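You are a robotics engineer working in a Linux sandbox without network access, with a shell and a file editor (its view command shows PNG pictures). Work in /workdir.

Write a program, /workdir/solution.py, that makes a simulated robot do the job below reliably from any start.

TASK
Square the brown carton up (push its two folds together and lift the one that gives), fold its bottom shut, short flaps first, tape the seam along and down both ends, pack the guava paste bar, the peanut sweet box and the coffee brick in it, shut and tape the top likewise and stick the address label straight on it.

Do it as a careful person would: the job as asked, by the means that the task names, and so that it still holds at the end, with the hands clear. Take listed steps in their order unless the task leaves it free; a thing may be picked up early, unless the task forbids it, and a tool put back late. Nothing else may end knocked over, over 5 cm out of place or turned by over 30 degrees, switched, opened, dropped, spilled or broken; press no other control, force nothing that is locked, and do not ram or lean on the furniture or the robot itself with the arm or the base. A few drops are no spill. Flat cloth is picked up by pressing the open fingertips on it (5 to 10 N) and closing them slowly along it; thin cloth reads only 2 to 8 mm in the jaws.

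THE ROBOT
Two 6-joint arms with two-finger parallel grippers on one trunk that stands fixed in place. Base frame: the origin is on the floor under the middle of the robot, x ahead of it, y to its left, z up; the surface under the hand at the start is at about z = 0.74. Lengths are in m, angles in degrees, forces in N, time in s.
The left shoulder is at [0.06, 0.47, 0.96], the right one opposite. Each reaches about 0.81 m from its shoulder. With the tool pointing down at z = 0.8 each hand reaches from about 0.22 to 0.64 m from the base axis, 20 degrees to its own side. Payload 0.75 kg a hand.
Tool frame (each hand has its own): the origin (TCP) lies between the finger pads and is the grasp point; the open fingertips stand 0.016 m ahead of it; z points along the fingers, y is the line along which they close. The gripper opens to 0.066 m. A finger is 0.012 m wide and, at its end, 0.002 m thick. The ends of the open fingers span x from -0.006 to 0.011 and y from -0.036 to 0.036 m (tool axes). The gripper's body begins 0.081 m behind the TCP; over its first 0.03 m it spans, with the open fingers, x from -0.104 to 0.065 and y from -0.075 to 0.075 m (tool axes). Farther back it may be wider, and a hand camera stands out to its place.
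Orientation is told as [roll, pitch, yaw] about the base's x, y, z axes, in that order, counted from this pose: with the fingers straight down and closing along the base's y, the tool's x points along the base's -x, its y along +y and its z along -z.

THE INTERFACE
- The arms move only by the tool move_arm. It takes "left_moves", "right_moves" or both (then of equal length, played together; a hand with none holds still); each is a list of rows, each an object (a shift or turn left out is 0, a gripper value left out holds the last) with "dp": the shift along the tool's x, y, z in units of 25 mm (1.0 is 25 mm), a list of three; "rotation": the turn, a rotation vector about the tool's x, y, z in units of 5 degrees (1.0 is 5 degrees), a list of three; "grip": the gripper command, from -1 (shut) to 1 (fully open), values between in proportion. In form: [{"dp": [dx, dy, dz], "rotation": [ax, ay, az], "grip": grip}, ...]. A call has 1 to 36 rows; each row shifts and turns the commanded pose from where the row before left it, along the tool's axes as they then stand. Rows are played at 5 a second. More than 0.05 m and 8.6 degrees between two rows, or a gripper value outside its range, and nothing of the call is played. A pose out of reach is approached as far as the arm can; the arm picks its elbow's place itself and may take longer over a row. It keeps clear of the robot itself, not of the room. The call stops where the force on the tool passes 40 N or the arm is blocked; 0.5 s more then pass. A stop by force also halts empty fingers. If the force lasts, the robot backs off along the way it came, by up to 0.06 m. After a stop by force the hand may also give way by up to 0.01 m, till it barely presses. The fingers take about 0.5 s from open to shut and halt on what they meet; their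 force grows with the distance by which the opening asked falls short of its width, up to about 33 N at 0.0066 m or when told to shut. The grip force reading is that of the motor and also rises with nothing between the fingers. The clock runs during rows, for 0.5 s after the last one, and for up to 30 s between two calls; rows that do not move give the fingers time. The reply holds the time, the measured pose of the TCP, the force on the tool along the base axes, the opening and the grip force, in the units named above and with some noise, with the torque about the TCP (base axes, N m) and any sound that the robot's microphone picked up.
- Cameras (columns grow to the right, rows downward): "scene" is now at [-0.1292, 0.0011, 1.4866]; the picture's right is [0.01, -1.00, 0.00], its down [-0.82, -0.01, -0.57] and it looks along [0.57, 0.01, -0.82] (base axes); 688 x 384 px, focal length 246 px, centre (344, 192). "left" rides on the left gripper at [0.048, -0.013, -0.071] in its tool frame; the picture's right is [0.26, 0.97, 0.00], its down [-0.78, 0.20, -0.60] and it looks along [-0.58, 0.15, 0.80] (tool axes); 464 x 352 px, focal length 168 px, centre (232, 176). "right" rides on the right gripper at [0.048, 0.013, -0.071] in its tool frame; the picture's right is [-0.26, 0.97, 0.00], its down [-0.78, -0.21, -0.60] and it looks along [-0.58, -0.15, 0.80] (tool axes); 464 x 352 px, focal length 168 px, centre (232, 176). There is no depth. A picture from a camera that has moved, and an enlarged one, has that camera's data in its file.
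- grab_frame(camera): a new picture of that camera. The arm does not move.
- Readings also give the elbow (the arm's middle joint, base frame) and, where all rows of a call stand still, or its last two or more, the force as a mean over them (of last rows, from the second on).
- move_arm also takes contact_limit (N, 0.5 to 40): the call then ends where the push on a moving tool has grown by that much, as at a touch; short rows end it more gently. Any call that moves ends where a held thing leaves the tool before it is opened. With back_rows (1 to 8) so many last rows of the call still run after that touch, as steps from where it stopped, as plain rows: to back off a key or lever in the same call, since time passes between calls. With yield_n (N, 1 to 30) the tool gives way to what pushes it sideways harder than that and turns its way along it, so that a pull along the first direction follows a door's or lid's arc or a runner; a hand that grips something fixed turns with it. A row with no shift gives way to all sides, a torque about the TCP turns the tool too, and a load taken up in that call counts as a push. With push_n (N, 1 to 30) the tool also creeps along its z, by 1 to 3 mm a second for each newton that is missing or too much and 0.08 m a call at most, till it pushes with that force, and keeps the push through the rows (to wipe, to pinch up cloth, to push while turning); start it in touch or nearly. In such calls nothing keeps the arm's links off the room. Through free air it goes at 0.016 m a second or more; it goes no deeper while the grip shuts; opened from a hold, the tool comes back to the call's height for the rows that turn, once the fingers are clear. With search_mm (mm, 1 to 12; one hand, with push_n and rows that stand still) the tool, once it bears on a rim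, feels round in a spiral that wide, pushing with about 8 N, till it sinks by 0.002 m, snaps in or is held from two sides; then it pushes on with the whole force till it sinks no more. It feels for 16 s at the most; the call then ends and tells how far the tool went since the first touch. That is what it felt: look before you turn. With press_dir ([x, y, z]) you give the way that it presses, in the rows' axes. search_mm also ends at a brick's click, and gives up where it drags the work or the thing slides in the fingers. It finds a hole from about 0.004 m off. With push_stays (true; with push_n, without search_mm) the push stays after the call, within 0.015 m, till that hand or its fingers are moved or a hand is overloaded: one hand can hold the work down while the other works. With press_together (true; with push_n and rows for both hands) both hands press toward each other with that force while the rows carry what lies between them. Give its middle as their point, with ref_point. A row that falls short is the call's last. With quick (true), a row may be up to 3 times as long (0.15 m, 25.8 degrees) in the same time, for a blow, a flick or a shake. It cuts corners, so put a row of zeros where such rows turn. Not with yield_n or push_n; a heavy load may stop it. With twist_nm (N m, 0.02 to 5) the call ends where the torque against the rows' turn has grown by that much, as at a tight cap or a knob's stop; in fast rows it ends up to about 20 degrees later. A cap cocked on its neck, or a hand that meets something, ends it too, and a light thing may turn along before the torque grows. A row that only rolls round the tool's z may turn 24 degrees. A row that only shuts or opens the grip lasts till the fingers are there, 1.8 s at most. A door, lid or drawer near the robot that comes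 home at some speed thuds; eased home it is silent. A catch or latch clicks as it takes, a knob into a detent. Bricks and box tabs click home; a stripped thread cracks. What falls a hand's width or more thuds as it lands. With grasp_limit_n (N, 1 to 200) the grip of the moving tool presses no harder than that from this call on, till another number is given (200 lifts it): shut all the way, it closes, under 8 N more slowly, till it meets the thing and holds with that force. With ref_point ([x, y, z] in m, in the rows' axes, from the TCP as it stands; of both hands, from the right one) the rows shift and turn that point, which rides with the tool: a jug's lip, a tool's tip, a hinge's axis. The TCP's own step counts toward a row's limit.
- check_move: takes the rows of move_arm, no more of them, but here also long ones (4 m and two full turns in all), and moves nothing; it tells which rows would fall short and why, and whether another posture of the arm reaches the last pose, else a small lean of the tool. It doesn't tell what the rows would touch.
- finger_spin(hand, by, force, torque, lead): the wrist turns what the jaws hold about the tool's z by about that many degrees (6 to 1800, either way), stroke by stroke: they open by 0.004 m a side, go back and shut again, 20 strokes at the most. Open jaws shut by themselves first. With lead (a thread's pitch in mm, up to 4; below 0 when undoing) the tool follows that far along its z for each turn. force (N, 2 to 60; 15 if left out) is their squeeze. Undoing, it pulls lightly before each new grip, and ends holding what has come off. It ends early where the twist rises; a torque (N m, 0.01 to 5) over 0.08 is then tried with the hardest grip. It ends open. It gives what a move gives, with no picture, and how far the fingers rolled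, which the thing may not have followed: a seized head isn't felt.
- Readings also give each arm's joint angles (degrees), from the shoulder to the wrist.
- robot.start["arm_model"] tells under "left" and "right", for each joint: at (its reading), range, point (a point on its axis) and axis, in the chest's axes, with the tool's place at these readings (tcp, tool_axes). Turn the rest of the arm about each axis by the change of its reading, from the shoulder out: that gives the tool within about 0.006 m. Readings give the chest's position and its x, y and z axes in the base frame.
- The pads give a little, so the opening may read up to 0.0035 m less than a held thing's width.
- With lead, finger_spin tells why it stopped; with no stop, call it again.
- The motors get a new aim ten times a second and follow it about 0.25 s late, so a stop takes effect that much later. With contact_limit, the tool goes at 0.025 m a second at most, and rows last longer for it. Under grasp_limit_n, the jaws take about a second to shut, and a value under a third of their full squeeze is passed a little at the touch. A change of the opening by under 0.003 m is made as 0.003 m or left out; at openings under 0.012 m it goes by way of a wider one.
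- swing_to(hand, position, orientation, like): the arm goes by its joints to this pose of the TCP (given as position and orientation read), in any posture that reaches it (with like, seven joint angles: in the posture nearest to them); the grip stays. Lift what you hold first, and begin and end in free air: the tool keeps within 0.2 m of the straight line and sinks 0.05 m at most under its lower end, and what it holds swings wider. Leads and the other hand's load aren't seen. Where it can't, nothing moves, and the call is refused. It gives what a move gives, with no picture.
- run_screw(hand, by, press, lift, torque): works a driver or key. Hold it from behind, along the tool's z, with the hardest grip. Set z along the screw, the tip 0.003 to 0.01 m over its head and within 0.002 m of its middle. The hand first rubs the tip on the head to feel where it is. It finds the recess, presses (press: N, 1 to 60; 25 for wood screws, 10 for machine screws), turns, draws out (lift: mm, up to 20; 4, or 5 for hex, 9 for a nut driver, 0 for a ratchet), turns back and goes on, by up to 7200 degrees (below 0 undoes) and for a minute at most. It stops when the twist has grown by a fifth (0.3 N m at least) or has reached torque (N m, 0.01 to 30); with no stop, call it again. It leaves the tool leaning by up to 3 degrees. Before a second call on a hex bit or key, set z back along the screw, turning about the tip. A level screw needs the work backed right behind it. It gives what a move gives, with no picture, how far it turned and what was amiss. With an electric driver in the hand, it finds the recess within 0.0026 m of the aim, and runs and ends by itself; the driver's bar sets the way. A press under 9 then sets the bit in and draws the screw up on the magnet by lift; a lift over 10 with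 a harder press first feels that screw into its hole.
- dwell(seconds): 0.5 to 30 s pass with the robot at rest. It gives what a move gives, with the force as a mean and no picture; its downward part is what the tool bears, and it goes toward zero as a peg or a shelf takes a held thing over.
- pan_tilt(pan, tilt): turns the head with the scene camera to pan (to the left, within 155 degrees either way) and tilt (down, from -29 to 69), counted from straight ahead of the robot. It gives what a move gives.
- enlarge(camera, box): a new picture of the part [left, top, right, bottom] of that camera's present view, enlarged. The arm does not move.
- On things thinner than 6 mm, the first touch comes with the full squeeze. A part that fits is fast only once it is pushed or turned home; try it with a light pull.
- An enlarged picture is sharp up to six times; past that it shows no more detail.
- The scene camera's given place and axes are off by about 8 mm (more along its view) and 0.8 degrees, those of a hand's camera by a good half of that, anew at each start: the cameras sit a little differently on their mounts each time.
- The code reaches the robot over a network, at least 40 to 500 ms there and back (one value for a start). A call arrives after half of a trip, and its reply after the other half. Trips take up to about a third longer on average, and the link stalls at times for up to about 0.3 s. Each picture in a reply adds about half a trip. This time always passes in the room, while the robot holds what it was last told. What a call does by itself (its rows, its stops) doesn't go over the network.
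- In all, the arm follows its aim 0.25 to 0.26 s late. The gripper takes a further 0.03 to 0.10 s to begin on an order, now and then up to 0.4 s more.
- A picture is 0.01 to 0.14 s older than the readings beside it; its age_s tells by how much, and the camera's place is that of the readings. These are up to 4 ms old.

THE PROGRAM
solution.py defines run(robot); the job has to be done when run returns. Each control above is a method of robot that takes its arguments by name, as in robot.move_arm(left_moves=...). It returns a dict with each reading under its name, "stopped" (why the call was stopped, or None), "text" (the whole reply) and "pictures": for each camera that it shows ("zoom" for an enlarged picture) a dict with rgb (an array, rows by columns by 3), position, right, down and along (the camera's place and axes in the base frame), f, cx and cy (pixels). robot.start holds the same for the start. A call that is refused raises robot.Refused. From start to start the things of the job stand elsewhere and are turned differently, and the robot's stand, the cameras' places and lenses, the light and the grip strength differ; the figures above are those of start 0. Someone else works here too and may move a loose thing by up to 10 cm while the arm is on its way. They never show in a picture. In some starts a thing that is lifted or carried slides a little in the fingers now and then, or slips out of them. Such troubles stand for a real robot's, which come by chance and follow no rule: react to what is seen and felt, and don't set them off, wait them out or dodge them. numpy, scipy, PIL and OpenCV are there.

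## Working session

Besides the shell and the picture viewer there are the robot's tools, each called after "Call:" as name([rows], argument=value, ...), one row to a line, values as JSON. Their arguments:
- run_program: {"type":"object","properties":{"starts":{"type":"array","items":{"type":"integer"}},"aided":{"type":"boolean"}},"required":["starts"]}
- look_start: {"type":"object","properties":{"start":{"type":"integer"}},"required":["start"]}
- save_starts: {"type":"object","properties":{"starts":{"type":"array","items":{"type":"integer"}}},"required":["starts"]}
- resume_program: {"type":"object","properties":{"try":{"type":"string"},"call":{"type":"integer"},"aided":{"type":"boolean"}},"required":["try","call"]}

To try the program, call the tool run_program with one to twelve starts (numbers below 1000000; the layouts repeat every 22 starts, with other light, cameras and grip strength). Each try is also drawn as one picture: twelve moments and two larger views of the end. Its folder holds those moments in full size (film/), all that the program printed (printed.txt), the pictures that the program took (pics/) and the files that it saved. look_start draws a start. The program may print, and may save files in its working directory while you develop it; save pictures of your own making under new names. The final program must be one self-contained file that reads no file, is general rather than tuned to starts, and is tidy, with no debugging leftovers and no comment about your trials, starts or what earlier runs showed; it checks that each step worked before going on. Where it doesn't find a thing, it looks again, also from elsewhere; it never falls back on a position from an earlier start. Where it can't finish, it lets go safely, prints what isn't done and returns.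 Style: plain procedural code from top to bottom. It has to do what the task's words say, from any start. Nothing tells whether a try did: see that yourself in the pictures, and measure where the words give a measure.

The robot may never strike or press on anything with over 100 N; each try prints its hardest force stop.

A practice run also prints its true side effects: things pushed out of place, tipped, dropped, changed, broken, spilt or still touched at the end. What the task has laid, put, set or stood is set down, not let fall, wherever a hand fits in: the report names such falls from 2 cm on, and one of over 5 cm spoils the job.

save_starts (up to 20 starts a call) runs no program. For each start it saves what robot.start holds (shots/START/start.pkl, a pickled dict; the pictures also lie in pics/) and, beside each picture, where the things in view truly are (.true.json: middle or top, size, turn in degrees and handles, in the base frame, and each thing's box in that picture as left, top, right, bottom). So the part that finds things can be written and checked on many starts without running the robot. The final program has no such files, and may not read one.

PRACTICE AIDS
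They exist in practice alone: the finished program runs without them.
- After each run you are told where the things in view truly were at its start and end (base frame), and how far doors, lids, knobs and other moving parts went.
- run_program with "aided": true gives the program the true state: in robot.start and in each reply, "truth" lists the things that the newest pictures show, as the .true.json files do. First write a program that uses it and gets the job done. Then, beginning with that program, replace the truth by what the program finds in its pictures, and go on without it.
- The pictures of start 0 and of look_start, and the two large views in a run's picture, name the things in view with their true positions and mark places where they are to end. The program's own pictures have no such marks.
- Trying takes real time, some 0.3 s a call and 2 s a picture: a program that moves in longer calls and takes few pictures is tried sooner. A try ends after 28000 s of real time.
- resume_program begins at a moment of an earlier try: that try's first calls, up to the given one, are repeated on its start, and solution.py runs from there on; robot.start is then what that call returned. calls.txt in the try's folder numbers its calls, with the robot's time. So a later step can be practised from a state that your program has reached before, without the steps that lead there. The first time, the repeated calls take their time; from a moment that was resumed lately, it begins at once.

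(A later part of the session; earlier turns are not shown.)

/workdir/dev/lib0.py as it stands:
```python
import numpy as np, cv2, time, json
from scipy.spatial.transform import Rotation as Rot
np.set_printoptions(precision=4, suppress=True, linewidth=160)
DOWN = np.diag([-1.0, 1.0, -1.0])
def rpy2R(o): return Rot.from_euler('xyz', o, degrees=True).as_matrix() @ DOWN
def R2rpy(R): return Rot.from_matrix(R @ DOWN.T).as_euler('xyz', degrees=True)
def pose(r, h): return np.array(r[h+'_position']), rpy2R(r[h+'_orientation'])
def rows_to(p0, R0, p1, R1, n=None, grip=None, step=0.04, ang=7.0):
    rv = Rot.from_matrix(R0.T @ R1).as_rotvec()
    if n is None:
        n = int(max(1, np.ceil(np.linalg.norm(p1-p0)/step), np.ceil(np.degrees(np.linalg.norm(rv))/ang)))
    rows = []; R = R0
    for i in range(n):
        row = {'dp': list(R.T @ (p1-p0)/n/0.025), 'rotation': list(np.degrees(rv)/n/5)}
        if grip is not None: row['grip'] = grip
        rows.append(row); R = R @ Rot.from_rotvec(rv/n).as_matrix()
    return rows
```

```bash
cd /workdir/runs/002_start0; ls . pics film; cat calls.txt | cut -c1-200; head -c 3500 printed.txt | tail -c 1500; grep -n "^\[0.35" printed.txt
```

```text
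.:
calls.txt
film
film.png
pics
printed.txt
solution.py

film:
00_0s.png
01_0s.png
02_5s.png
03_5s.png
04_8s.png
05_8s.png
06_14s.png
07_14s.png
08_19s.png
09_19s.png
10_23s.png
11_23s.png

pics:
000_left.json
000_left.png
000_right.json
000_right.png
000_scene.json
000_scene.png
007_scene.json
007_scene.png
008_zoom.json
008_zoom.png
009_zoom.json
009_zoom.png
010_zoom.json
010_zoom.png
011_zoom.json
011_zoom.png
012_zoom.json
012_zoom.png
014_zoom.json
014_zoom.png
017_zoom.json
017_zoom.png
019_zoom.json
019_zoom.png
022_zoom.json
022_zoom.png
024_zoom.json
024_zoom.png
1 3.8 s move_arm
2 4.7 s move_arm
3 5.5 s move_arm
4 6.3 s move_arm
5 7.6 s pan_tilt
6 7.7 s grab_frame
7 7.9 s enlarge
8 8.3 s enlarge
9 8.5 s enlarge
10 8.7 s enlarge
11 8.9 s enlarge
12 11.8 s move_arm
13 12.0 s enlarge
14 13.6 s move_arm
15 13.7 s enlarge
16 15.4 s move_arm
17 15.6 s enlarge
18 19.1 s move_arm
19 19.3 s enlarge
20 22.7 s move_arm
21 22.8 s enlarge
, -0.06, 0.752], 'moves': 'turns', 'axis': [-1.0, 0.0, 0.0], 'pivot': [0.45, -0.18, 0.75], 'now': 178.0, 'shut_open': [90.0, 0.0]}, {'name': 'brown carton left top flap', 'centre': [0.54, 0.145, 0.749], 'handles': [[0.575, 0.145, 0.749]], 'moves': 'turns', 'axis': [0.0, 1.0, -0.03], 'pivot': [0.497, 0.145, 0.749], 'now': 0.0, 'shut_open': [90.0, 0.0]}, {'name': 'brown carton front top flap', 'centre': [0.544, 0.11, 0.742], 'handles': [[0.579, 0.11, 0.742]], 'moves': 'turns', 'axis': [0.0, -1.0, 0.0], 'pivot': [0.501, 0.11, 0.742], 'now': 0.0, 'shut_open': [90.0, 0.0]}, {'name': 'brown carton back top flap', 'centre': [0.544, -0.06, 0.752], 'handles': [[0.579, -0.06, 0.752]], 'moves': 'turns', 'axis': [0.0, 1.0, 0.0], 'pivot': [0.501, -0.06, 0.752], 'now': 0.0, 'shut_open': [90.0, 0.0]}, {'name': 'red tape gun', 'centre': [0.449, -0.276, 0.769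], 'size': [0.307, 0.125, 0.058], 'yaw': 2.0, 'tilt': 0, 'foot_top_z': [0.74, 0.798], 'handles': [[0.356, -0.297, 0.769]]}]
clock: 3.8
left_position: [0.3523, 0.5496, 1.0476]
left_orientation: [-0.7, 0.3, -0.1]
left_force: [7.2, 2.2, 2.8]
left_moment: [0.02, 0.23, 0.02]
left_gripper_width: 0.066
left_grip_force: 0.0
left_joint angles: [-15.6, -10.3, 0.0, 103.8, 0.6, 87.0, -15.8]
left_elbow: [0.065, 0.471, 1.2659]
right_position: [0.2985, -0.6211, 1.0916]
right_orientation: [1.7, 0.3, 0.0]
right_force: [-3.7, 1.8, -4.5]
right_moment: [-0.17, -0.16, -0.02]
right_gripper_width: 0.066
right_grip_force: 0.0
right_joint angles: [-33.3, -13.5, 026:[0.3522, 0.5496, 1.0476] [0.2993, -0.6217, 1.0924] 4.7
27:[0.3522, 0.5496, 1.0475] [0.2994, -0.6217, 1.0925] 5.5
28:[0.3521, 0.5496, 1.0475] [0.2995, -0.6217, 1.0926] 6.3
```

View /workdir/runs/002_start0/film.png

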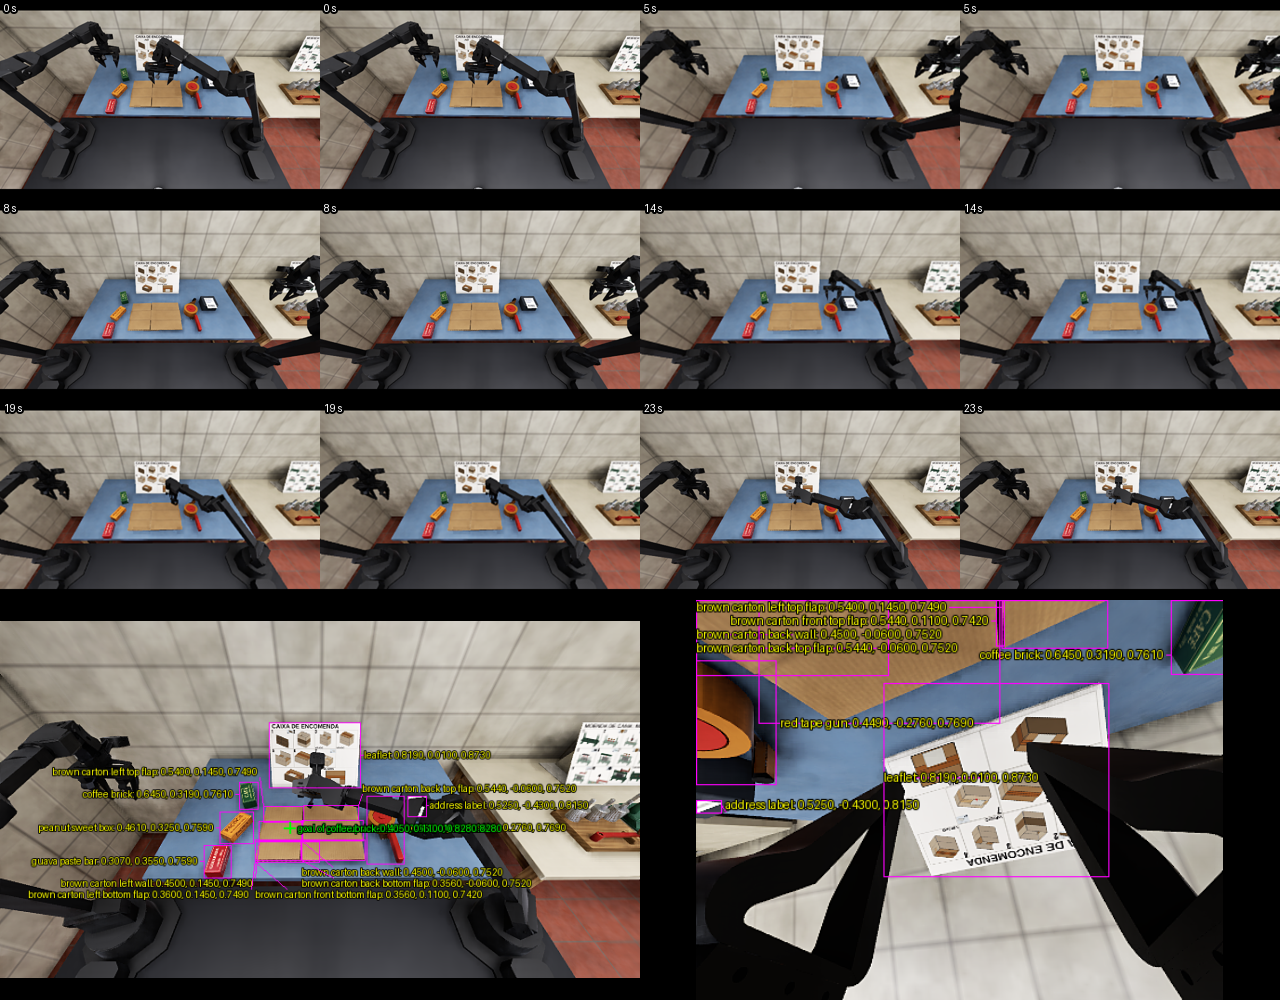

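View /workdir/runs/002_start0/pics/008_zoom.png

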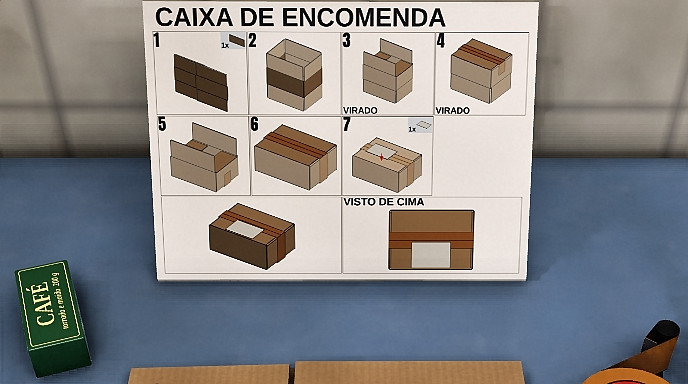

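View /workdir/runs/002_start0/pics/009_zoom.png

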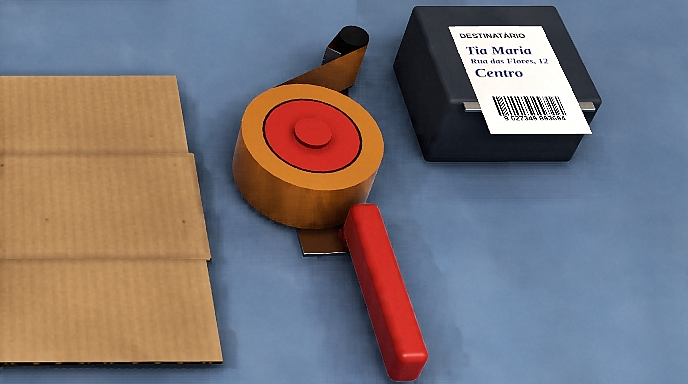

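View /workdir/runs/002_start0/pics/010_zoom.png

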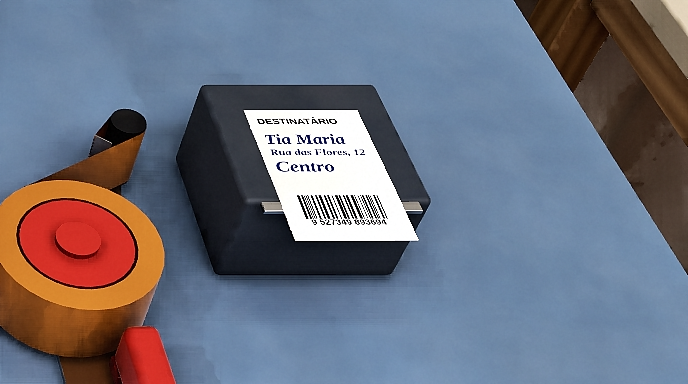

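View /workdir/runs/002_start0/pics/011_zoom.png

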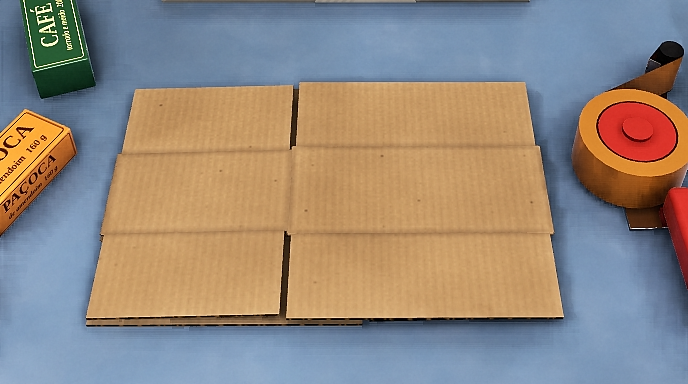

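```bash
cd /workdir/dev && cat > mont.py <<'EOF'
import sys
from PIL import Image, ImageDraw
def mont(files, out, cols=2, w=None):
    ims=[Image.open(f).convert('RGB') for f in files]
    if w: ims=[im.resize((w,int(im.height*w/im.width)),Image.LANCZOS) for im in ims]
    W=max(i.width for i in ims); H=max(i.height for i in ims)
    M=Image.new('RGB',(W*min(cols,len(ims)),H*((len(ims)+cols-1)//cols)))
    for k,(im,f) in enumerate(zip(ims,files)):
        ImageDraw.Draw(im).text((3,3),f.split('/')[-1],fill=(255,255,0))
        M.paste(im,((k%cols)*W,(k//cols)*H))
    M.save(out)
if __name__=='__main__':
    mont(sys.argv[4:], sys.argv[1], int(sys.argv[2]), int(sys.argv[3]) or None)
EOF
cd ../runs/002_start0/pics; python3 /workdir/dev/mont.py /tmp/m.png 3 0 014_zoom.png 017_zoom.png 019_zoom.png 022_zoom.png 024_zoom.png; cat 014_zoom.json
```

```text
{"position": [0.3778, -0.2678, 0.9847], "right": [0.2371, 0.9685, -0.0757], "down": [0.9341, -0.206, 0.2916], "along": [0.2668, -0.1399, -0.9535], "f": 335.8, "cx": 232.0, "cy": 352.0, "age_s": 0.092}
```

View /tmp/m.png

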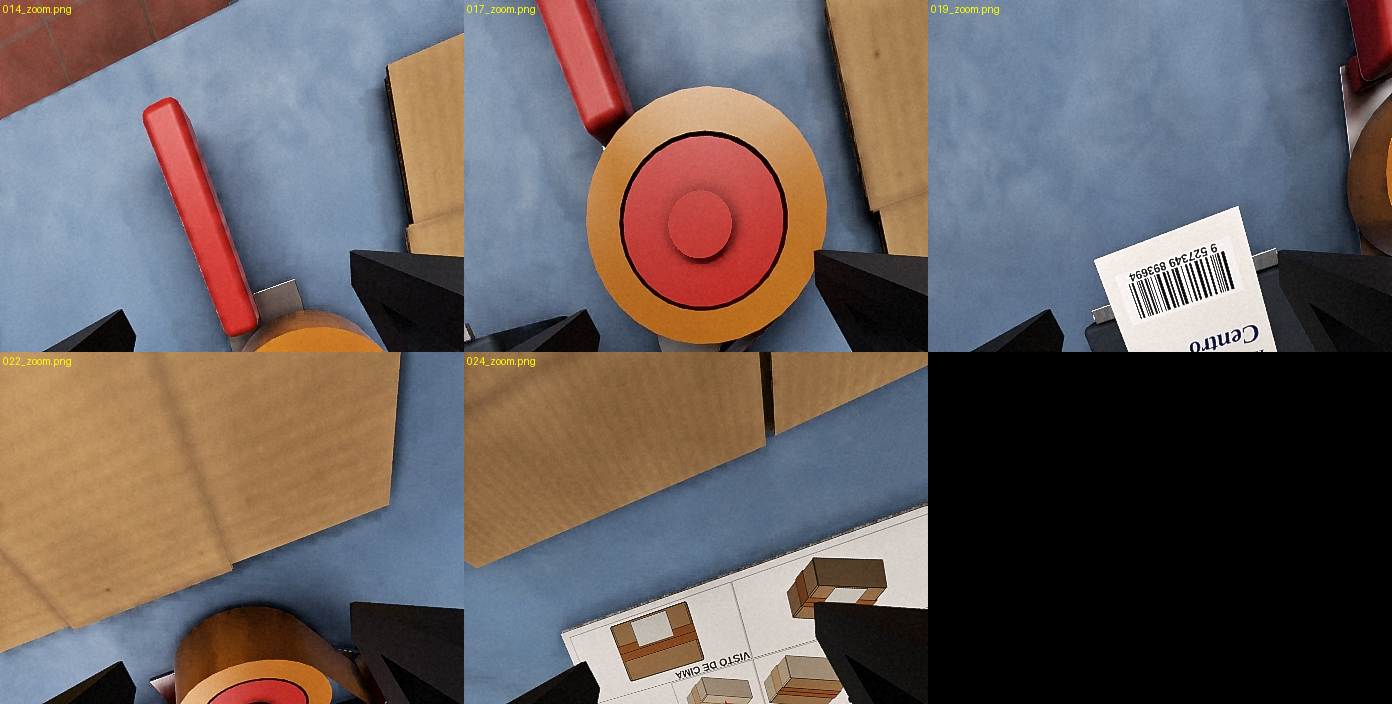

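```bash
cd /workdir/dev && cat >> lib0.py <<'EOF'
def project(P, p):
    d = np.asarray(p, float) - P['position']; z = d @ P['along']
    return np.stack([P['cx'] + P['f']*(d @ P['right'])/z, P['cy'] + P['f']*(d @ P['down'])/z], -1)
def zoom_at(robot, cam, p, k, P=None):
    if P is None: P = robot.grab_frame(camera=cam)['pictures'][cam]
    H, W = P['rgb'].shape[:2]; u, v = project(P, p); w, h = W/k/2, H/k/2
    u = np.clip(u, w, W-w); v = np.clip(v, h, H-h)
    return robot.enlarge(camera=cam, box=[float(u-w), float(v-h), float(u+w), float(v+h)])['pictures']['zoom']
EOF
cat > e2.py <<'EOF'
def run(robot):
    r = robot.start
    pl, Rl = pose(r,'left'); pr, Rr = pose(r,'right')
    r = robot.move_arm(left_moves=rows_to(pl,Rl,np.array([0.35,0.55,1.05]),DOWN,n=16), right_moves=rows_to(pr,Rr,np.array([0.30,-0.62,1.1]),DOWN,n=16))
    robot.pan_tilt(pan=0,tilt=40)
    zoom_at(robot,'scene',[0.82,0.01,0.88],6)
    zoom_at(robot,'scene',[0.50,-0.276,0.77],6)
    cam = np.array([0.048,0.013,-0.071]); al=np.array([-0.58,-0.15,0.80])
    tgt=np.array([0.575,-0.28,0.77])
    for p,o in [([0.57,-0.28,0.86],[0,0,0]),([0.62,-0.29,0.85],[0,10,0]),([0.58,-0.20,0.82],[0,-20,-90]),([0.58,-0.16,0.80],[0,-45,-90]),([0.50,-0.16,0.80],[0,-45,-90]),([0.56,-0.28,0.88],[0,0,0]),([0.56,-0.36,0.86],[0,-15,90]),([0.46,-0.36,0.86],[0,-15,90])]:
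        pr,Rr = pose(r,'right')
        r = robot.move_arm(right_moves=rows_to(pr,Rr,np.array(p),rpy2R(o))); print(p,o,r['right_position'],r['right_orientation'],r['stopped'])
        zoom_at(robot,'right',tgt if p[0]>0.55 else [0.47,-0.28,0.76],2.5)
    # gripper views
    pr,Rr = pose(r,'right')
    r = robot.move_arm(right_moves=rows_to(pr,Rr,np.array([0.4,-0.2,1.0]),DOWN))
    for o in [[0,0,0],[0,0,90],[0,0,-90]]:
        pr,Rr = pose(r,'right')
        r = robot.move_arm(right_moves=rows_to(pr,Rr,np.array([0.33,-0.1,1.1]),rpy2R([o[0],o[1],o[2]*0.99]))+[{'grip':-1 if o[2]<0 else 1}]*4); print(o,r['right_position'],r['right_orientation'])
        zoom_at(robot,'scene',[0.33,-0.1,1.19],3)
EOF
cat lib0.py e2.py > ../solution.py
```

```text
(no output)
```

Call:
run_program(starts=[0])

```text
start 0: the program ran to its end; ended at 46 s after 40 calls; force stops 0; side effects: none; picture: runs/003_start0/film.png
truly, at the start (base frame, m): guava paste bar middle [0.307, 0.355, 0.759], turned 1.0 degrees; brown carton inside top [0.405, 0.11, 0.828], turned -90.0 degrees; peanut sweet box middle [0.461, 0.325, 0.759], turned -27.0 degrees; coffee brick middle [0.645, 0.319, 0.761], turned 19.0 degrees; address label middle [0.525, -0.43, 0.815], turned -90.0 degrees; brown carton back bottom flap middle [0.356, -0.06, 0.752], turned to 0.0 degrees (shut 90.0, open 0.0); brown carton front bottom flap middle [0.356, 0.11, 0.742], turned to 0.0 degrees (shut 90.0, open 0.0); brown carton left wall middle [0.45, 0.145, 0.749], turned to 2.0 degrees (shut 90.0, open 0.0); brown carton left bottom flap middle [0.36, 0.145, 0.749], turned to 0.0 degrees (shut 90.0, open 0.0); brown carton back wall middle [0.45, -0.06, 0.752], turned to 178.0 degrees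 (shut 90.0, open 0.0); brown carton left top flap middle [0.54, 0.145, 0.749], turned to 0.0 degrees (shut 90.0, open 0.0); brown carton front top flap middle [0.544, 0.11, 0.742], turned to 0.0 degrees (shut 90.0, open 0.0); brown carton back top flap middle [0.544, -0.06, 0.752], turned to 0.0 degrees (shut 90.0, open 0.0); red tape gun middle [0.449, -0.276, 0.769], turned 2.0 degrees
truly, at the end (base frame, m): guava paste bar middle [0.307, 0.355, 0.759], turned 1.0 degrees; brown carton inside top [0.405, 0.11, 0.828], turned -90.0 degrees; peanut sweet box middle [0.461, 0.325, 0.759], turned -27.0 degrees; coffee brick middle [0.645, 0.319, 0.761], turned 19.0 degrees; address label middle [0.525, -0.43, 0.815], turned -90.0 degrees; brown carton back bottom flap middle [0.356, -0.06, 0.752], turned to 0.0 degrees (shut 90.0, open 0.0); brown carton back wall middle [0.45, -0.06, 0.752], turned to 178.0 degrees (shut 90.0, open 0.0); red tape gun middle [0.448, -0.277, 0.769], turned 2.0 degrees; brown carton back top flap middle [0.544, -0.06, 0.752], turned to 0.0 degrees (shut 90.0, open 0.0); brown carton front bottom flap middle [0.356, 0.11, 0.742], turned to 0.0 degrees (shut 90.0, open 0.0); brown carton left bottom flap middle [0.36, 0.145, 0.749], turned to 0.0 degrees (shut 90.0, open 0.0); brown carton left wall middle [0.45, 0.145, 0.749], turned to 2.0 degrees (shut 90.0, open 0.0)
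truly, parts that move: brown carton back bottom flap turns from 90 (shut) to 0 (open) degrees: 0 at the start, 0 to 0 on the way, 0 at the end; brown carton front bottom flap turns from 90 (shut) to 0 (open) degrees: 0 at the start, 0 to 0 on the way, 0 at the end; brown carton left wall turns from 90 (shut) to 0 (open) degrees: 2 at the start, 2 to 2 on the way, 2 at the end; brown carton left bottom flap turns from 90 (shut) to 0 (open) degrees: 0 at the start, 0 to 0 on the way, 0 at the end; brown carton back wall turns from 90 (shut) to 0 (open) degrees: 178 at the start, 178 to 178 on the way, 178 at the end; brown carton left top flap turns from 90 (shut) to 0 (open) degrees: 0 at the start, 0 to 0 on the way, 0 at the end; brown carton front top flap turns from 90 (shut) to 0 (open) degrees: 0 at the start, 0 to 0 on the way, 0 at the end; brown carton back top flap turns from 90 (shut) to 0 (open) degrees: 0 at the start, 0 to 0 on the way, 0 at the end
[0.57, -0.28, 0.86] [0, 0, 0] [0.5686, -0.2847, 0.8565] [-0.6, 0.5, 0.2] None
[0.62, -0.29, 0.85] [0, 10, 0] [0.6074, -0.2887, 0.8548] [-0.3, 6.4, -0.2] None
[0.58, -0.2, 0.82] [0, -20, -90] [0.5855, -0.2205, 0.8245] [-4.9, -13.8, -66.9] None
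[0.58, -0.16, 0.8] [0, -45, -90] [0.5842, -0.2215, 0.8173] [-5.3, -14.8, -67.5] None
[0.5, -0.16, 0.8] [0, -45, -90] [0.556, -0.1989, 0.8189] [-4.4, -24.8, -73.8] None
[0.56, -0.28, 0.88] [0, 0, 0] [0.5554, -0.2834, 0.8649] [-0.9, 1.1, -0.4] None
[0.56, -0.36, 0.86] [0, -15, 90] [0.5611, -0.3586, 0.8698] [-0.9, -15.8, 89.9] None
[0.46, -0.36, 0.86] [0, -15, 90] [0.4647, -0.3611, 0.8593] [0.3, -14.9, 90.1] None
[0, 0, 0] [0.3307, -0.098, 1.0978] [-0.6, -0.5, 0.1]
[0, 0, 90] [0.33, -0.0986, 1.0969] [0.5, 0.3, 88.7]
[0, 0, -90] [0.3313, -0.0997, 1.096] [-0.3, -0.2, -88.8]
```

```bash
cd /workdir/runs; ls; ls 003*/pics/*zoom.png
```

```text
002_start0
003_start0
003_start0/pics/005_zoom.png
003_start0/pics/007_zoom.png
003_start0/pics/010_zoom.png
003_start0/pics/014_zoom.png
003_start0/pics/017_zoom.png
003_start0/pics/021_zoom.png
003_start0/pics/024_zoom.png
003_start0/pics/028_zoom.png
003_start0/pics/031_zoom.png
003_start0/pics/035_zoom.png
003_start0/pics/040_zoom.png
003_start0/pics/043_zoom.png
003_start0/pics/047_zoom.png
```

```bash
cd /workdir/runs/003_start0/pics; python3 /workdir/dev/mont.py /tmp/m.png 4 0 010_zoom.png 014_zoom.png 017_zoom.png 021_zoom.png 024_zoom.png 028_zoom.png 031_zoom.png 035_zoom.png;  python3 /workdir/dev/mont.py /tmp/m2.png 2 0 007_zoom.png 040_zoom.png 043_zoom.png 047_zoom.png; python3 /workdir/dev/mont.py /tmp/m3.png 1 1376 005_zoom.png
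```

```text
(no output)
```

View /tmp/m.png

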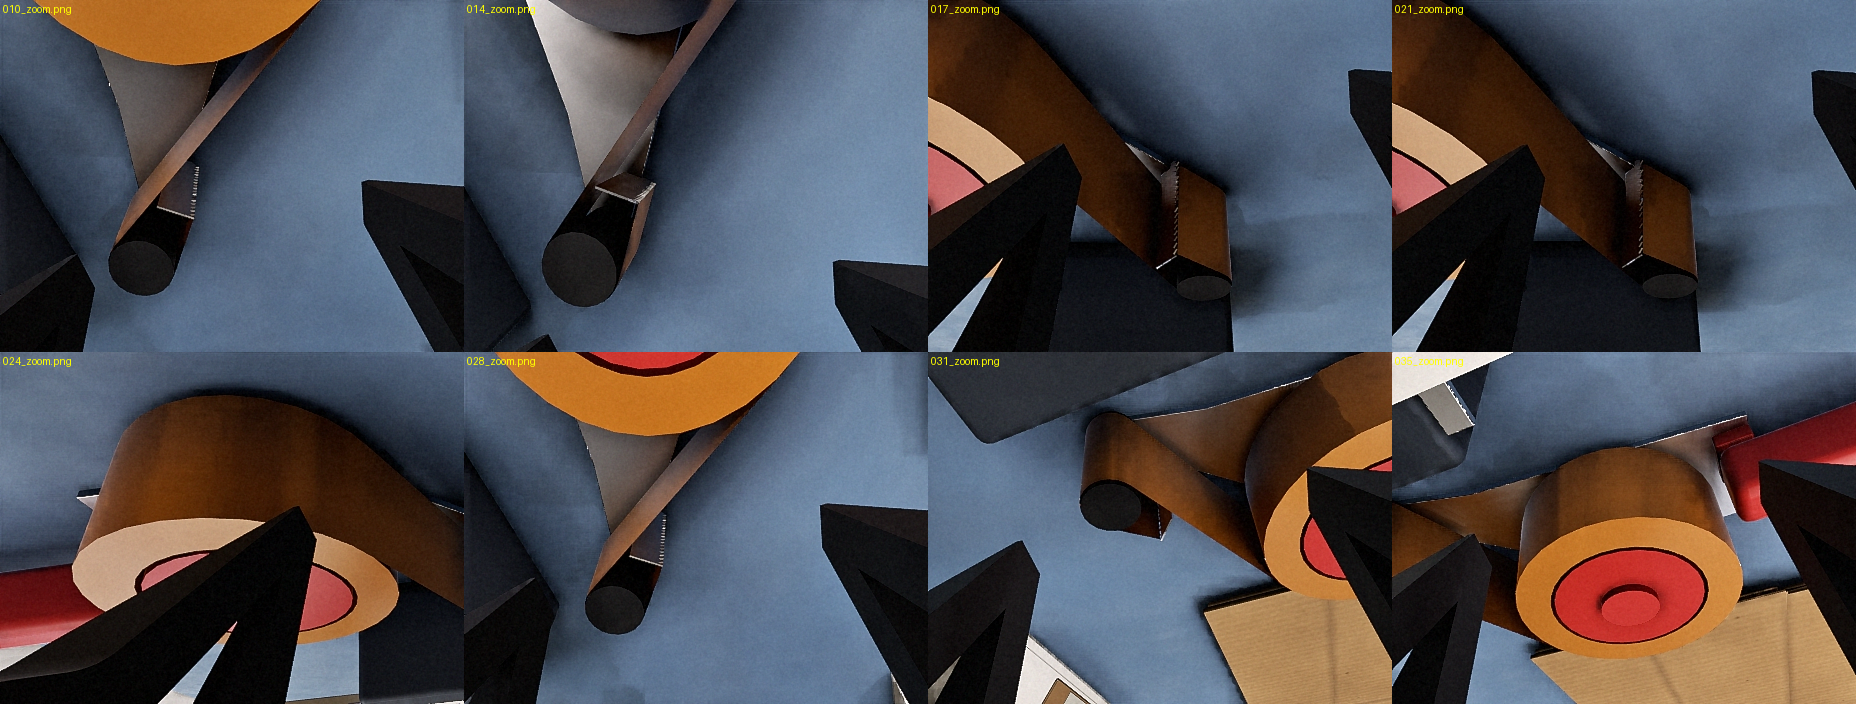

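View /tmp/m2.png

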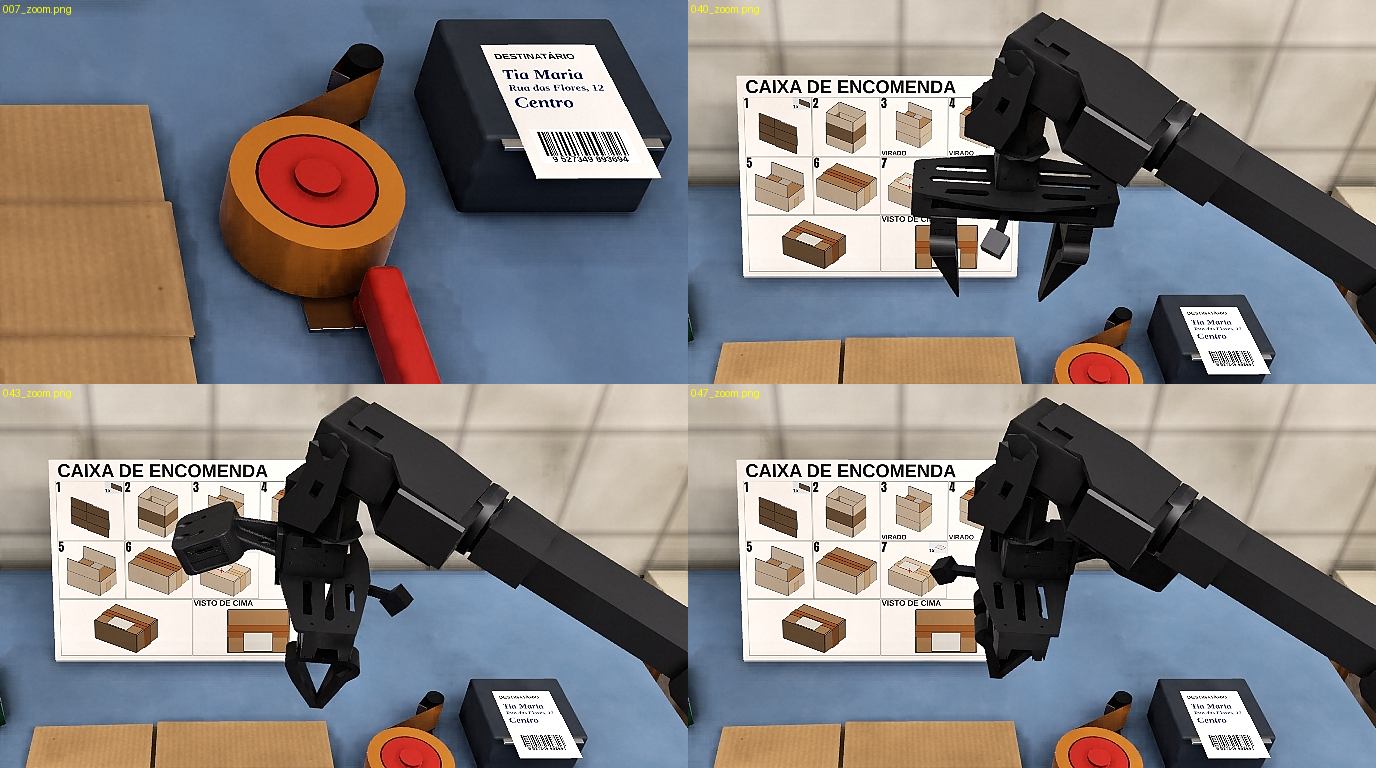

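View /tmp/m3.png

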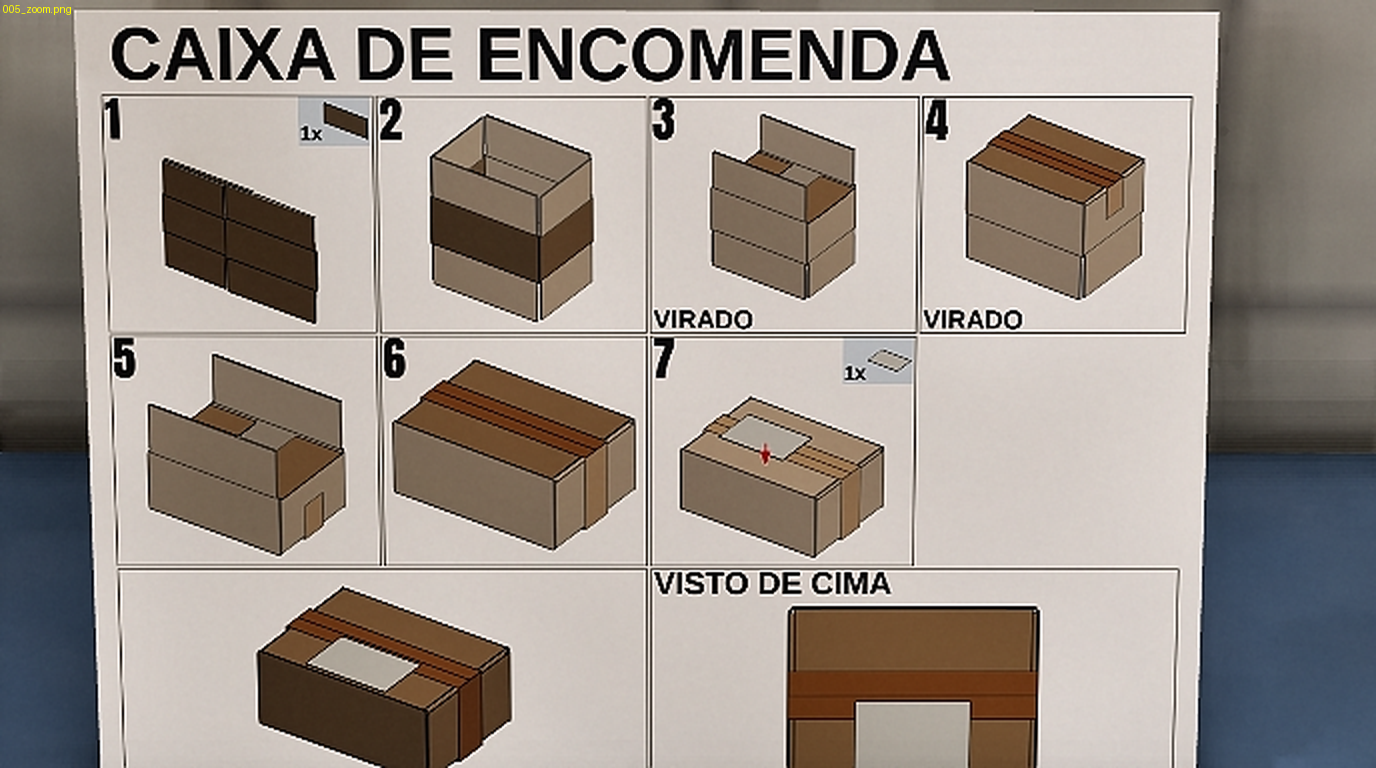

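```bash
cd /workdir/dev && cat > e3.py <<'EOF'
def sh(r,h,tag=''):
    print(tag, r['clock'], r[h+'_position'], r[h+'_orientation'], r[h+'_force'], r[h+'_gripper_width'], r['stopped'])
def run(robot):
    r = robot.start
    pl, Rl = pose(r,'left'); pr, Rr = pose(r,'right')
    r = robot.move_arm(left_moves=rows_to(pl,Rl,np.array([0.35,0.55,1.05]),DOWN,n=16), right_moves=rows_to(pr,Rr,np.array([0.32,-0.22,0.85]),DOWN,n=16,grip=-1))
    sh(r,'right','arrive'); print([t['name'] for t in r.get('truth',[])])
    for i in range(12):
        r = robot.move_arm(right_moves=[{'dp':[0,0,0.08]}]); sh(r,'right','dn2mm')
    for i in range(8):
        r = robot.move_arm(right_moves=[{'dp':[0,0,-0.08]}]); sh(r,'right','up2mm')
    for i in range(8):
        r = robot.move_arm(right_moves=[{'dp':[0.08,0,0]}]); sh(r,'right','x-2mm')
    r = robot.move_arm(right_moves=[{'dp':[0,0,0.4]}]*10,contact_limit=5); sh(r,'right','touch'); print(r['text'][:300])
    for i in range(6):
        r = robot.move_arm(right_moves=[{'dp':[0,0,0.16]}]); sh(r,'right','dn4mm')
    for i in range(2):
        r = robot.move_arm(right_moves=[{}]*3); sh(r,'right','still')
    r = robot.dwell(seconds=3); sh(r,'right','dwell')
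    r = robot.move_arm(left_moves=[{'dp':[0,0,0.4]}]*3); sh(r,'right','other')
    for i in range(8):
        r = robot.move_arm(right_moves=[{'dp':[0,0,-0.16]}]); sh(r,'right','up4mm')
    r = robot.move_arm(right_moves=[{'dp':[0,0,-1]}]*3); sh(r,'right','up')
    r = robot.check_move(right_moves=[{'dp':[-20,0,0]}]); print(r.keys(), r['text'])
EOF
cat lib0.py e3.py > ../solution.py
```

```text
(no output)
```

Call:
run_program(starts=[0], aided=true)

```text
start 0: the program ran to its end; ended at 54 s after 50 calls; force stops 1, the hardest at 54 N; side effects: none; picture: runs/004_start0/film.png
truly, at the start (base frame, m): guava paste bar middle [0.307, 0.355, 0.759], turned 1.0 degrees; brown carton inside top [0.405, 0.11, 0.828], turned -90.0 degrees; peanut sweet box middle [0.461, 0.325, 0.759], turned -27.0 degrees; coffee brick middle [0.645, 0.319, 0.761], turned 19.0 degrees; address label middle [0.525, -0.43, 0.815], turned -90.0 degrees; brown carton back bottom flap middle [0.356, -0.06, 0.752], turned to 0.0 degrees (shut 90.0, open 0.0); brown carton front bottom flap middle [0.356, 0.11, 0.742], turned to 0.0 degrees (shut 90.0, open 0.0); brown carton left wall middle [0.45, 0.145, 0.749], turned to 2.0 degrees (shut 90.0, open 0.0); brown carton left bottom flap middle [0.36, 0.145, 0.749], turned to 0.0 degrees (shut 90.0, open 0.0); brown carton back wall middle [0.45, -0.06, 0.752], turned to 178.0 degrees (shut 90.0, open 0.0); brown carton left top flap middle [0.54, 0.145, 0.749], turned to 0.0 degrees (shut 90.0, open 0.0); brown carton front top flap middle [0.544, 0.11, 0.742], turned to 0.0 degrees (shut 90.0, open 0.0); brown carton back top flap middle [0.544, -0.06, 0.752], turned to 0.0 degrees (shut 90.0, open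 0.0); red tape gun middle [0.449, -0.276, 0.769], turned 2.0 degrees
truly, at the end (base frame, m): guava paste bar middle [0.307, 0.355, 0.759], turned 1.0 degrees; brown carton inside top [0.405, 0.11, 0.828], turned -90.0 degrees; peanut sweet box middle [0.461, 0.325, 0.759], turned -27.0 degrees; coffee brick middle [0.645, 0.319, 0.761], turned 19.0 degrees; brown carton right bottom flap middle [0.36, -0.095, 0.745], turned to -0.0 degrees (shut 90.0, open 0.0); brown carton back bottom flap middle [0.356, -0.06, 0.752], turned to 0.0 degrees (shut 90.0, open 0.0); red tape gun middle [0.449, -0.276, 0.769], turned 2.0 degrees; brown carton back wall middle [0.45, -0.06, 0.752], turned to 178.0 degrees (shut 90.0, open 0.0); brown carton back top flap middle [0.544, -0.06, 0.752], turned to 0.0 degrees (shut 90.0, open 0.0); label feeder middle [0.551, -0.43, 0.777], turned -90.0 degrees; brown carton front bottom flap middle [0.356, 0.11, 0.742], turned to 0.0 degrees (shut 90.0, open 0.0); brown carton left bottom flap middle [0.36, 0.145, 0.749], turned to 0.0 degrees (shut 90.0, open 0.0); brown carton left wall middle [0.45, 0.145, 0.749], turned to 2.0 degrees (shut 90.0, open 0.0); brown carton front top flap middle [0.544, 0.11, 0.742], turned to 0.0 degrees (shut 90.0, open 0.0); brown carton left top flap middle [0.54, 0.145, 0.749], turned to 0.0 degrees (shut 90.0, open 0.0)
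truly, parts that move: brown carton back bottom flap turns from 90 (shut) to 0 (open) degrees: 0 at the start, 0 to 0 on the way, 0 at the end; brown carton front bottom flap turns from 90 (shut) to 0 (open) degrees: 0 at the start, 0 to 0 on the way, 0 at the end; brown carton left wall turns from 90 (shut) to 0 (open) degrees: 2 at the start, 2 to 2 on the way, 2 at the end; brown carton left bottom flap turns from 90 (shut) to 0 (open) degrees: 0 at the start, 0 to 0 on the way, 0 at the end; brown carton back wall turns from 90 (shut) to 0 (open) degrees: 178 at the start, 178 to 178 on the way, 178 at the end; brown carton left top flap turns from 90 (shut) to 0 (open) degrees: 0 at the start, 0 to 0 on the way, 0 at the end; brown carton front top flap turns from 90 (shut) to 0 (open) degrees: 0 at the start, 0 to 0 on the way, 0 at the end; brown carton back top flap turns from 90 (shut) to 0 (open) degrees: 0 at the start, 0 to 0 on the way, 0 at the end
0, -2.5] 0.0 None
touch 32.7 [0.3068, -0.2159, 0.7555] [0.7, -0.2, 0.0] [-0.7, -1.0, 0.9] 0.0 stopped in row 10 (right hand): the force on the tool changed by as much as was asked; the commanded pose now lies on the row's line, as far along as the tool got
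clock: 32.7
left_position: [0.3515, 0.5495, 1.0475]
left_orientation: [-0.8, 0.0, -0.1]
left_force: [3.6, 0.0, 3.0]
left_moment: [-0.03, 0.24, 0.03]
left_gripper_width: 0.066
left_grip_force: 0.2
left_joint angles: [-15.7, -10.6, 0.0, 104.1, 0.7, 86.7, -15.9]
left_elbow: [0.0631, 0.471, 1.2659]
righ
dn4mm 33.5 [0.3068, -0.2159, 0.7555] [0.7, -0.2, 0.0] [0.2, -1.3, 9.9] 0.0 None
dn4mm 34.4 [0.307, -0.2159, 0.7554] [0.8, -0.2, 0.0] [-3.2, -5.4, 23.4] 0.0 None
dn4mm 35.2 [0.3071, -0.2159, 0.7554] [0.8, -0.3, 0.0] [-7.4, -9.2, 37.1] 0.0 None
dn4mm 36.2 [0.3075, -0.2138, 0.7557] [1.1, -0.4, -0.2] [-0.1, 0.5, 0.1] 0.0 stopped in row 1 (right hand): the force on the tool passed its limit at 54 N (the readings are from after the stop); the commanded pose is now the measured one
dn4mm 37.0 [0.3079, -0.2143, 0.7554] [1.1, -0.4, -0.2] [-2.3, -1.0, 9.2] 0.0002 None
dn4mm 37.9 [0.3078, -0.214, 0.7556] [1.1, -0.4, -0.2] [-5.9, -4.7, 24.7] 0.0007 None
still 39.1 [0.3078, -0.214, 0.7556] [1.1, -0.4, -0.2] [-6.6, -5.1, 25.0] 0.0007 None
still 40.4 [0.3078, -0.214, 0.7556] [1.1, -0.5, -0.2] [-6.0, -5.2, 24.9] 0.001 None
dwell 44.0 [0.3078, -0.214, 0.7556] [1.1, -0.5, -0.1] [-6.2, -5.6, 25.1] 0.001 None
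other 45.4 [0.3078, -0.214, 0.7556] [1.1, -0.5, -0.1] [-6.8, -6.1, 25.1] 0.001 None
up4mm 46.2 [0.3077, -0.2141, 0.7556] [1.1, -0.4, -0.1] [-2.8, -4.5, 14.3] 0.0007 None
up4mm 47.1 [0.3075, -0.2145, 0.7556] [1.0, -0.3, -0.1] [-0.4, 0.6, 1.1] 0.0 None
up4mm 47.9 [0.3061, -0.2164, 0.7555] [0.5, 0.1, -0.1] [1.4, 3.2, -4.3] 0.0 None
up4mm 48.8 [0.3052, -0.2172, 0.7572] [0.3, 0.4, -0.1] [1.8, 2.4, -5.8] 0.0 None
up4mm 49.6 [0.3057, -0.2168, 0.7625] [0.4, 0.3, -0.1] [2.0, 3.2, -5.3] 0.0 None
up4mm 50.5 [0.3055, -0.2169, 0.7652] [0.4, 0.3, -0.1] [3.6, 3.2, -6.3] 0.0 None
up4mm 51.3 [0.3054, -0.2174, 0.7694] [0.3, 0.3, -0.1] [3.2, 2.8, -5.9] 0.0 None
up4mm 52.2 [0.3053, -0.2176, 0.7731] [0.3, 0.3, -0.1] [2.3, 3.5, -5.6] 0.0 None
up 53.4 [0.3029, -0.2198, 0.8461] [0.2, 0.5, 0.2] [0.4, 0.9, -6.1] 0.0 None
dict_keys(['stopped', 'text', 'right hand would fall short', 'truth', 'pictures']) right hand would fall short: row 1 (row 1: the arm is stretched; short by 0.201 m and 0.0 degrees; no clear posture reaches the last pose from here)
```

```bash
cd /workdir/runs; cat 004*/printed.txt | head -32
```

```text
arrive 4.0 [0.3207, -0.2178, 0.8495] [0.2, 0.5, 0.0] [4.3, 3.3, -0.8] 0.0 None
['guava paste bar', 'brown carton inside', 'peanut sweet box', 'coffee brick', 'address label', 'red tape gun', 'brown carton back bottom flap', 'brown carton back wall', 'brown carton back top flap', 'label feeder', 'brown carton front bottom flap', 'brown carton left bottom flap', 'brown carton left wall', 'brown carton front top flap', 'brown carton left top flap']
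dn2mm 4.8 [0.3207, -0.218, 0.8482] [0.4, 0.2, 0.0] [2.6, 3.9, 0.3] 0.0 None
dn2mm 5.7 [0.3209, -0.2179, 0.8479] [0.5, 0.1, 0.0] [3.2, 1.5, 1.3] 0.0 None
dn2mm 6.6 [0.3215, -0.2171, 0.8477] [0.7, -0.1, 0.0] [1.5, 2.0, 2.7] 0.0 None
dn2mm 7.4 [0.3211, -0.2173, 0.8468] [0.8, -0.2, 0.0] [1.3, 0.3, 1.9] 0.0 None
dn2mm 8.3 [0.3212, -0.2174, 0.8453] [0.9, -0.3, 0.0] [0.6, 1.0, 3.5] 0.0 None
dn2mm 9.1 [0.3215, -0.2173, 0.8426] [0.8, -0.2, 0.0] [-0.2, 0.4, 2.8] 0.0 None
dn2mm 9.9 [0.3216, -0.2173, 0.841] [0.8, -0.2, 0.0] [0.4, 1.5, 3.6] 0.0 None
dn2mm 10.8 [0.3216, -0.2172, 0.8391] [0.8, -0.2, 0.0] [-0.2, 0.5, 3.6] 0.0 None
dn2mm 11.7 [0.3215, -0.2171, 0.8374] [0.8, -0.2, 0.0] [0.9, -0.1, 3.3] 0.0 None
dn2mm 12.7 [0.322, -0.2169, 0.8358] [0.8, -0.2, 0.0] [0.8, 0.1, 3.2] 0.0 None
dn2mm 13.5 [0.322, -0.2165, 0.8337] [0.9, -0.3, 0.0] [0.9, 0.3, 3.0] 0.0 None
dn2mm 14.4 [0.3219, -0.2165, 0.8316] [0.8, -0.2, 0.0] [0.1, 0.3, 2.9] 0.0 None
up2mm 15.2 [0.3218, -0.2165, 0.8314] [0.8, -0.2, 0.0] [-0.1, 1.1, 1.5] 0.0 None
up2mm 16.1 [0.3212, -0.2171, 0.8314] [0.7, -0.1, 0.0] [1.5, 1.3, -0.8] 0.0 None
up2mm 16.9 [0.3204, -0.2177, 0.8312] [0.5, 0.1, 0.0] [3.2, 2.5, -2.4] 0.0 None
up2mm 17.8 [0.3193, -0.2189, 0.8311] [0.2, 0.4, 0.0] [1.7, 0.6, -3.4] 0.0 None
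up2mm 18.6 [0.3183, -0.2197, 0.8313] [-0.1, 0.7, 0.0] [1.0, 0.0, -5.0] 0.0 None
up2mm 19.4 [0.3176, -0.2202, 0.8323] [-0.2, 0.9, 0.0] [1.5, 0.5, -6.3] 0.0 None
up2mm 20.3 [0.3178, -0.2205, 0.8335] [-0.2, 0.9, 0.0] [0.3, 1.4, -5.6] 0.0 None
up2mm 21.1 [0.3176, -0.2205, 0.8349] [-0.2, 0.9, 0.0] [0.7, 0.1, -6.8] 0.0 None
x-2mm 22.0 [0.3179, -0.2204, 0.8362] [-0.1, 0.8, 0.0] [3.1, 2.3, -5.3] 0.0 None
x-2mm 22.8 [0.3177, -0.2199, 0.8381] [0.0, 0.7, 0.0] [5.7, 5.1, -2.8] 0.0 None
x-2mm 23.7 [0.3154, -0.2191, 0.8381] [0.0, 0.7, 0.0] [6.6, 5.9, -3.7] 0.0 None
x-2mm 24.5 [0.3131, -0.2187, 0.8389] [0.0, 0.7, 0.0] [6.1, 5.9, -4.4] 0.0 None
x-2mm 25.4 [0.3102, -0.2196, 0.8388] [0.0, 0.7, 0.0] [6.0, 5.5, -2.3] 0.0 None
x-2mm 26.2 [0.3087, -0.2191, 0.8395] [0.0, 0.7, 0.1] [5.7, 4.8, -3.0] 0.0 None
x-2mm 27.0 [0.307, -0.2193, 0.8393] [-0.1, 0.7, 0.1] [5.4, 5.7, -2.6] 0.0 None
x-2mm 27.9 [0.3047, -0.2189, 0.8391] [-0.1, 0.7, 0.0] [5.2, 5.0, -2.5] 0.0 None
touch 32.7 [0.3068, -0.2159, 0.7555] [0.7, -0.2, 0.0] [-0.7, -1.0, 0.9] 0.0 stopped in row 10 (right hand): the force on the tool changed by as much as was asked; the commanded pose now lies on the row's line, as far along as the tool got
clock: 32.7
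```

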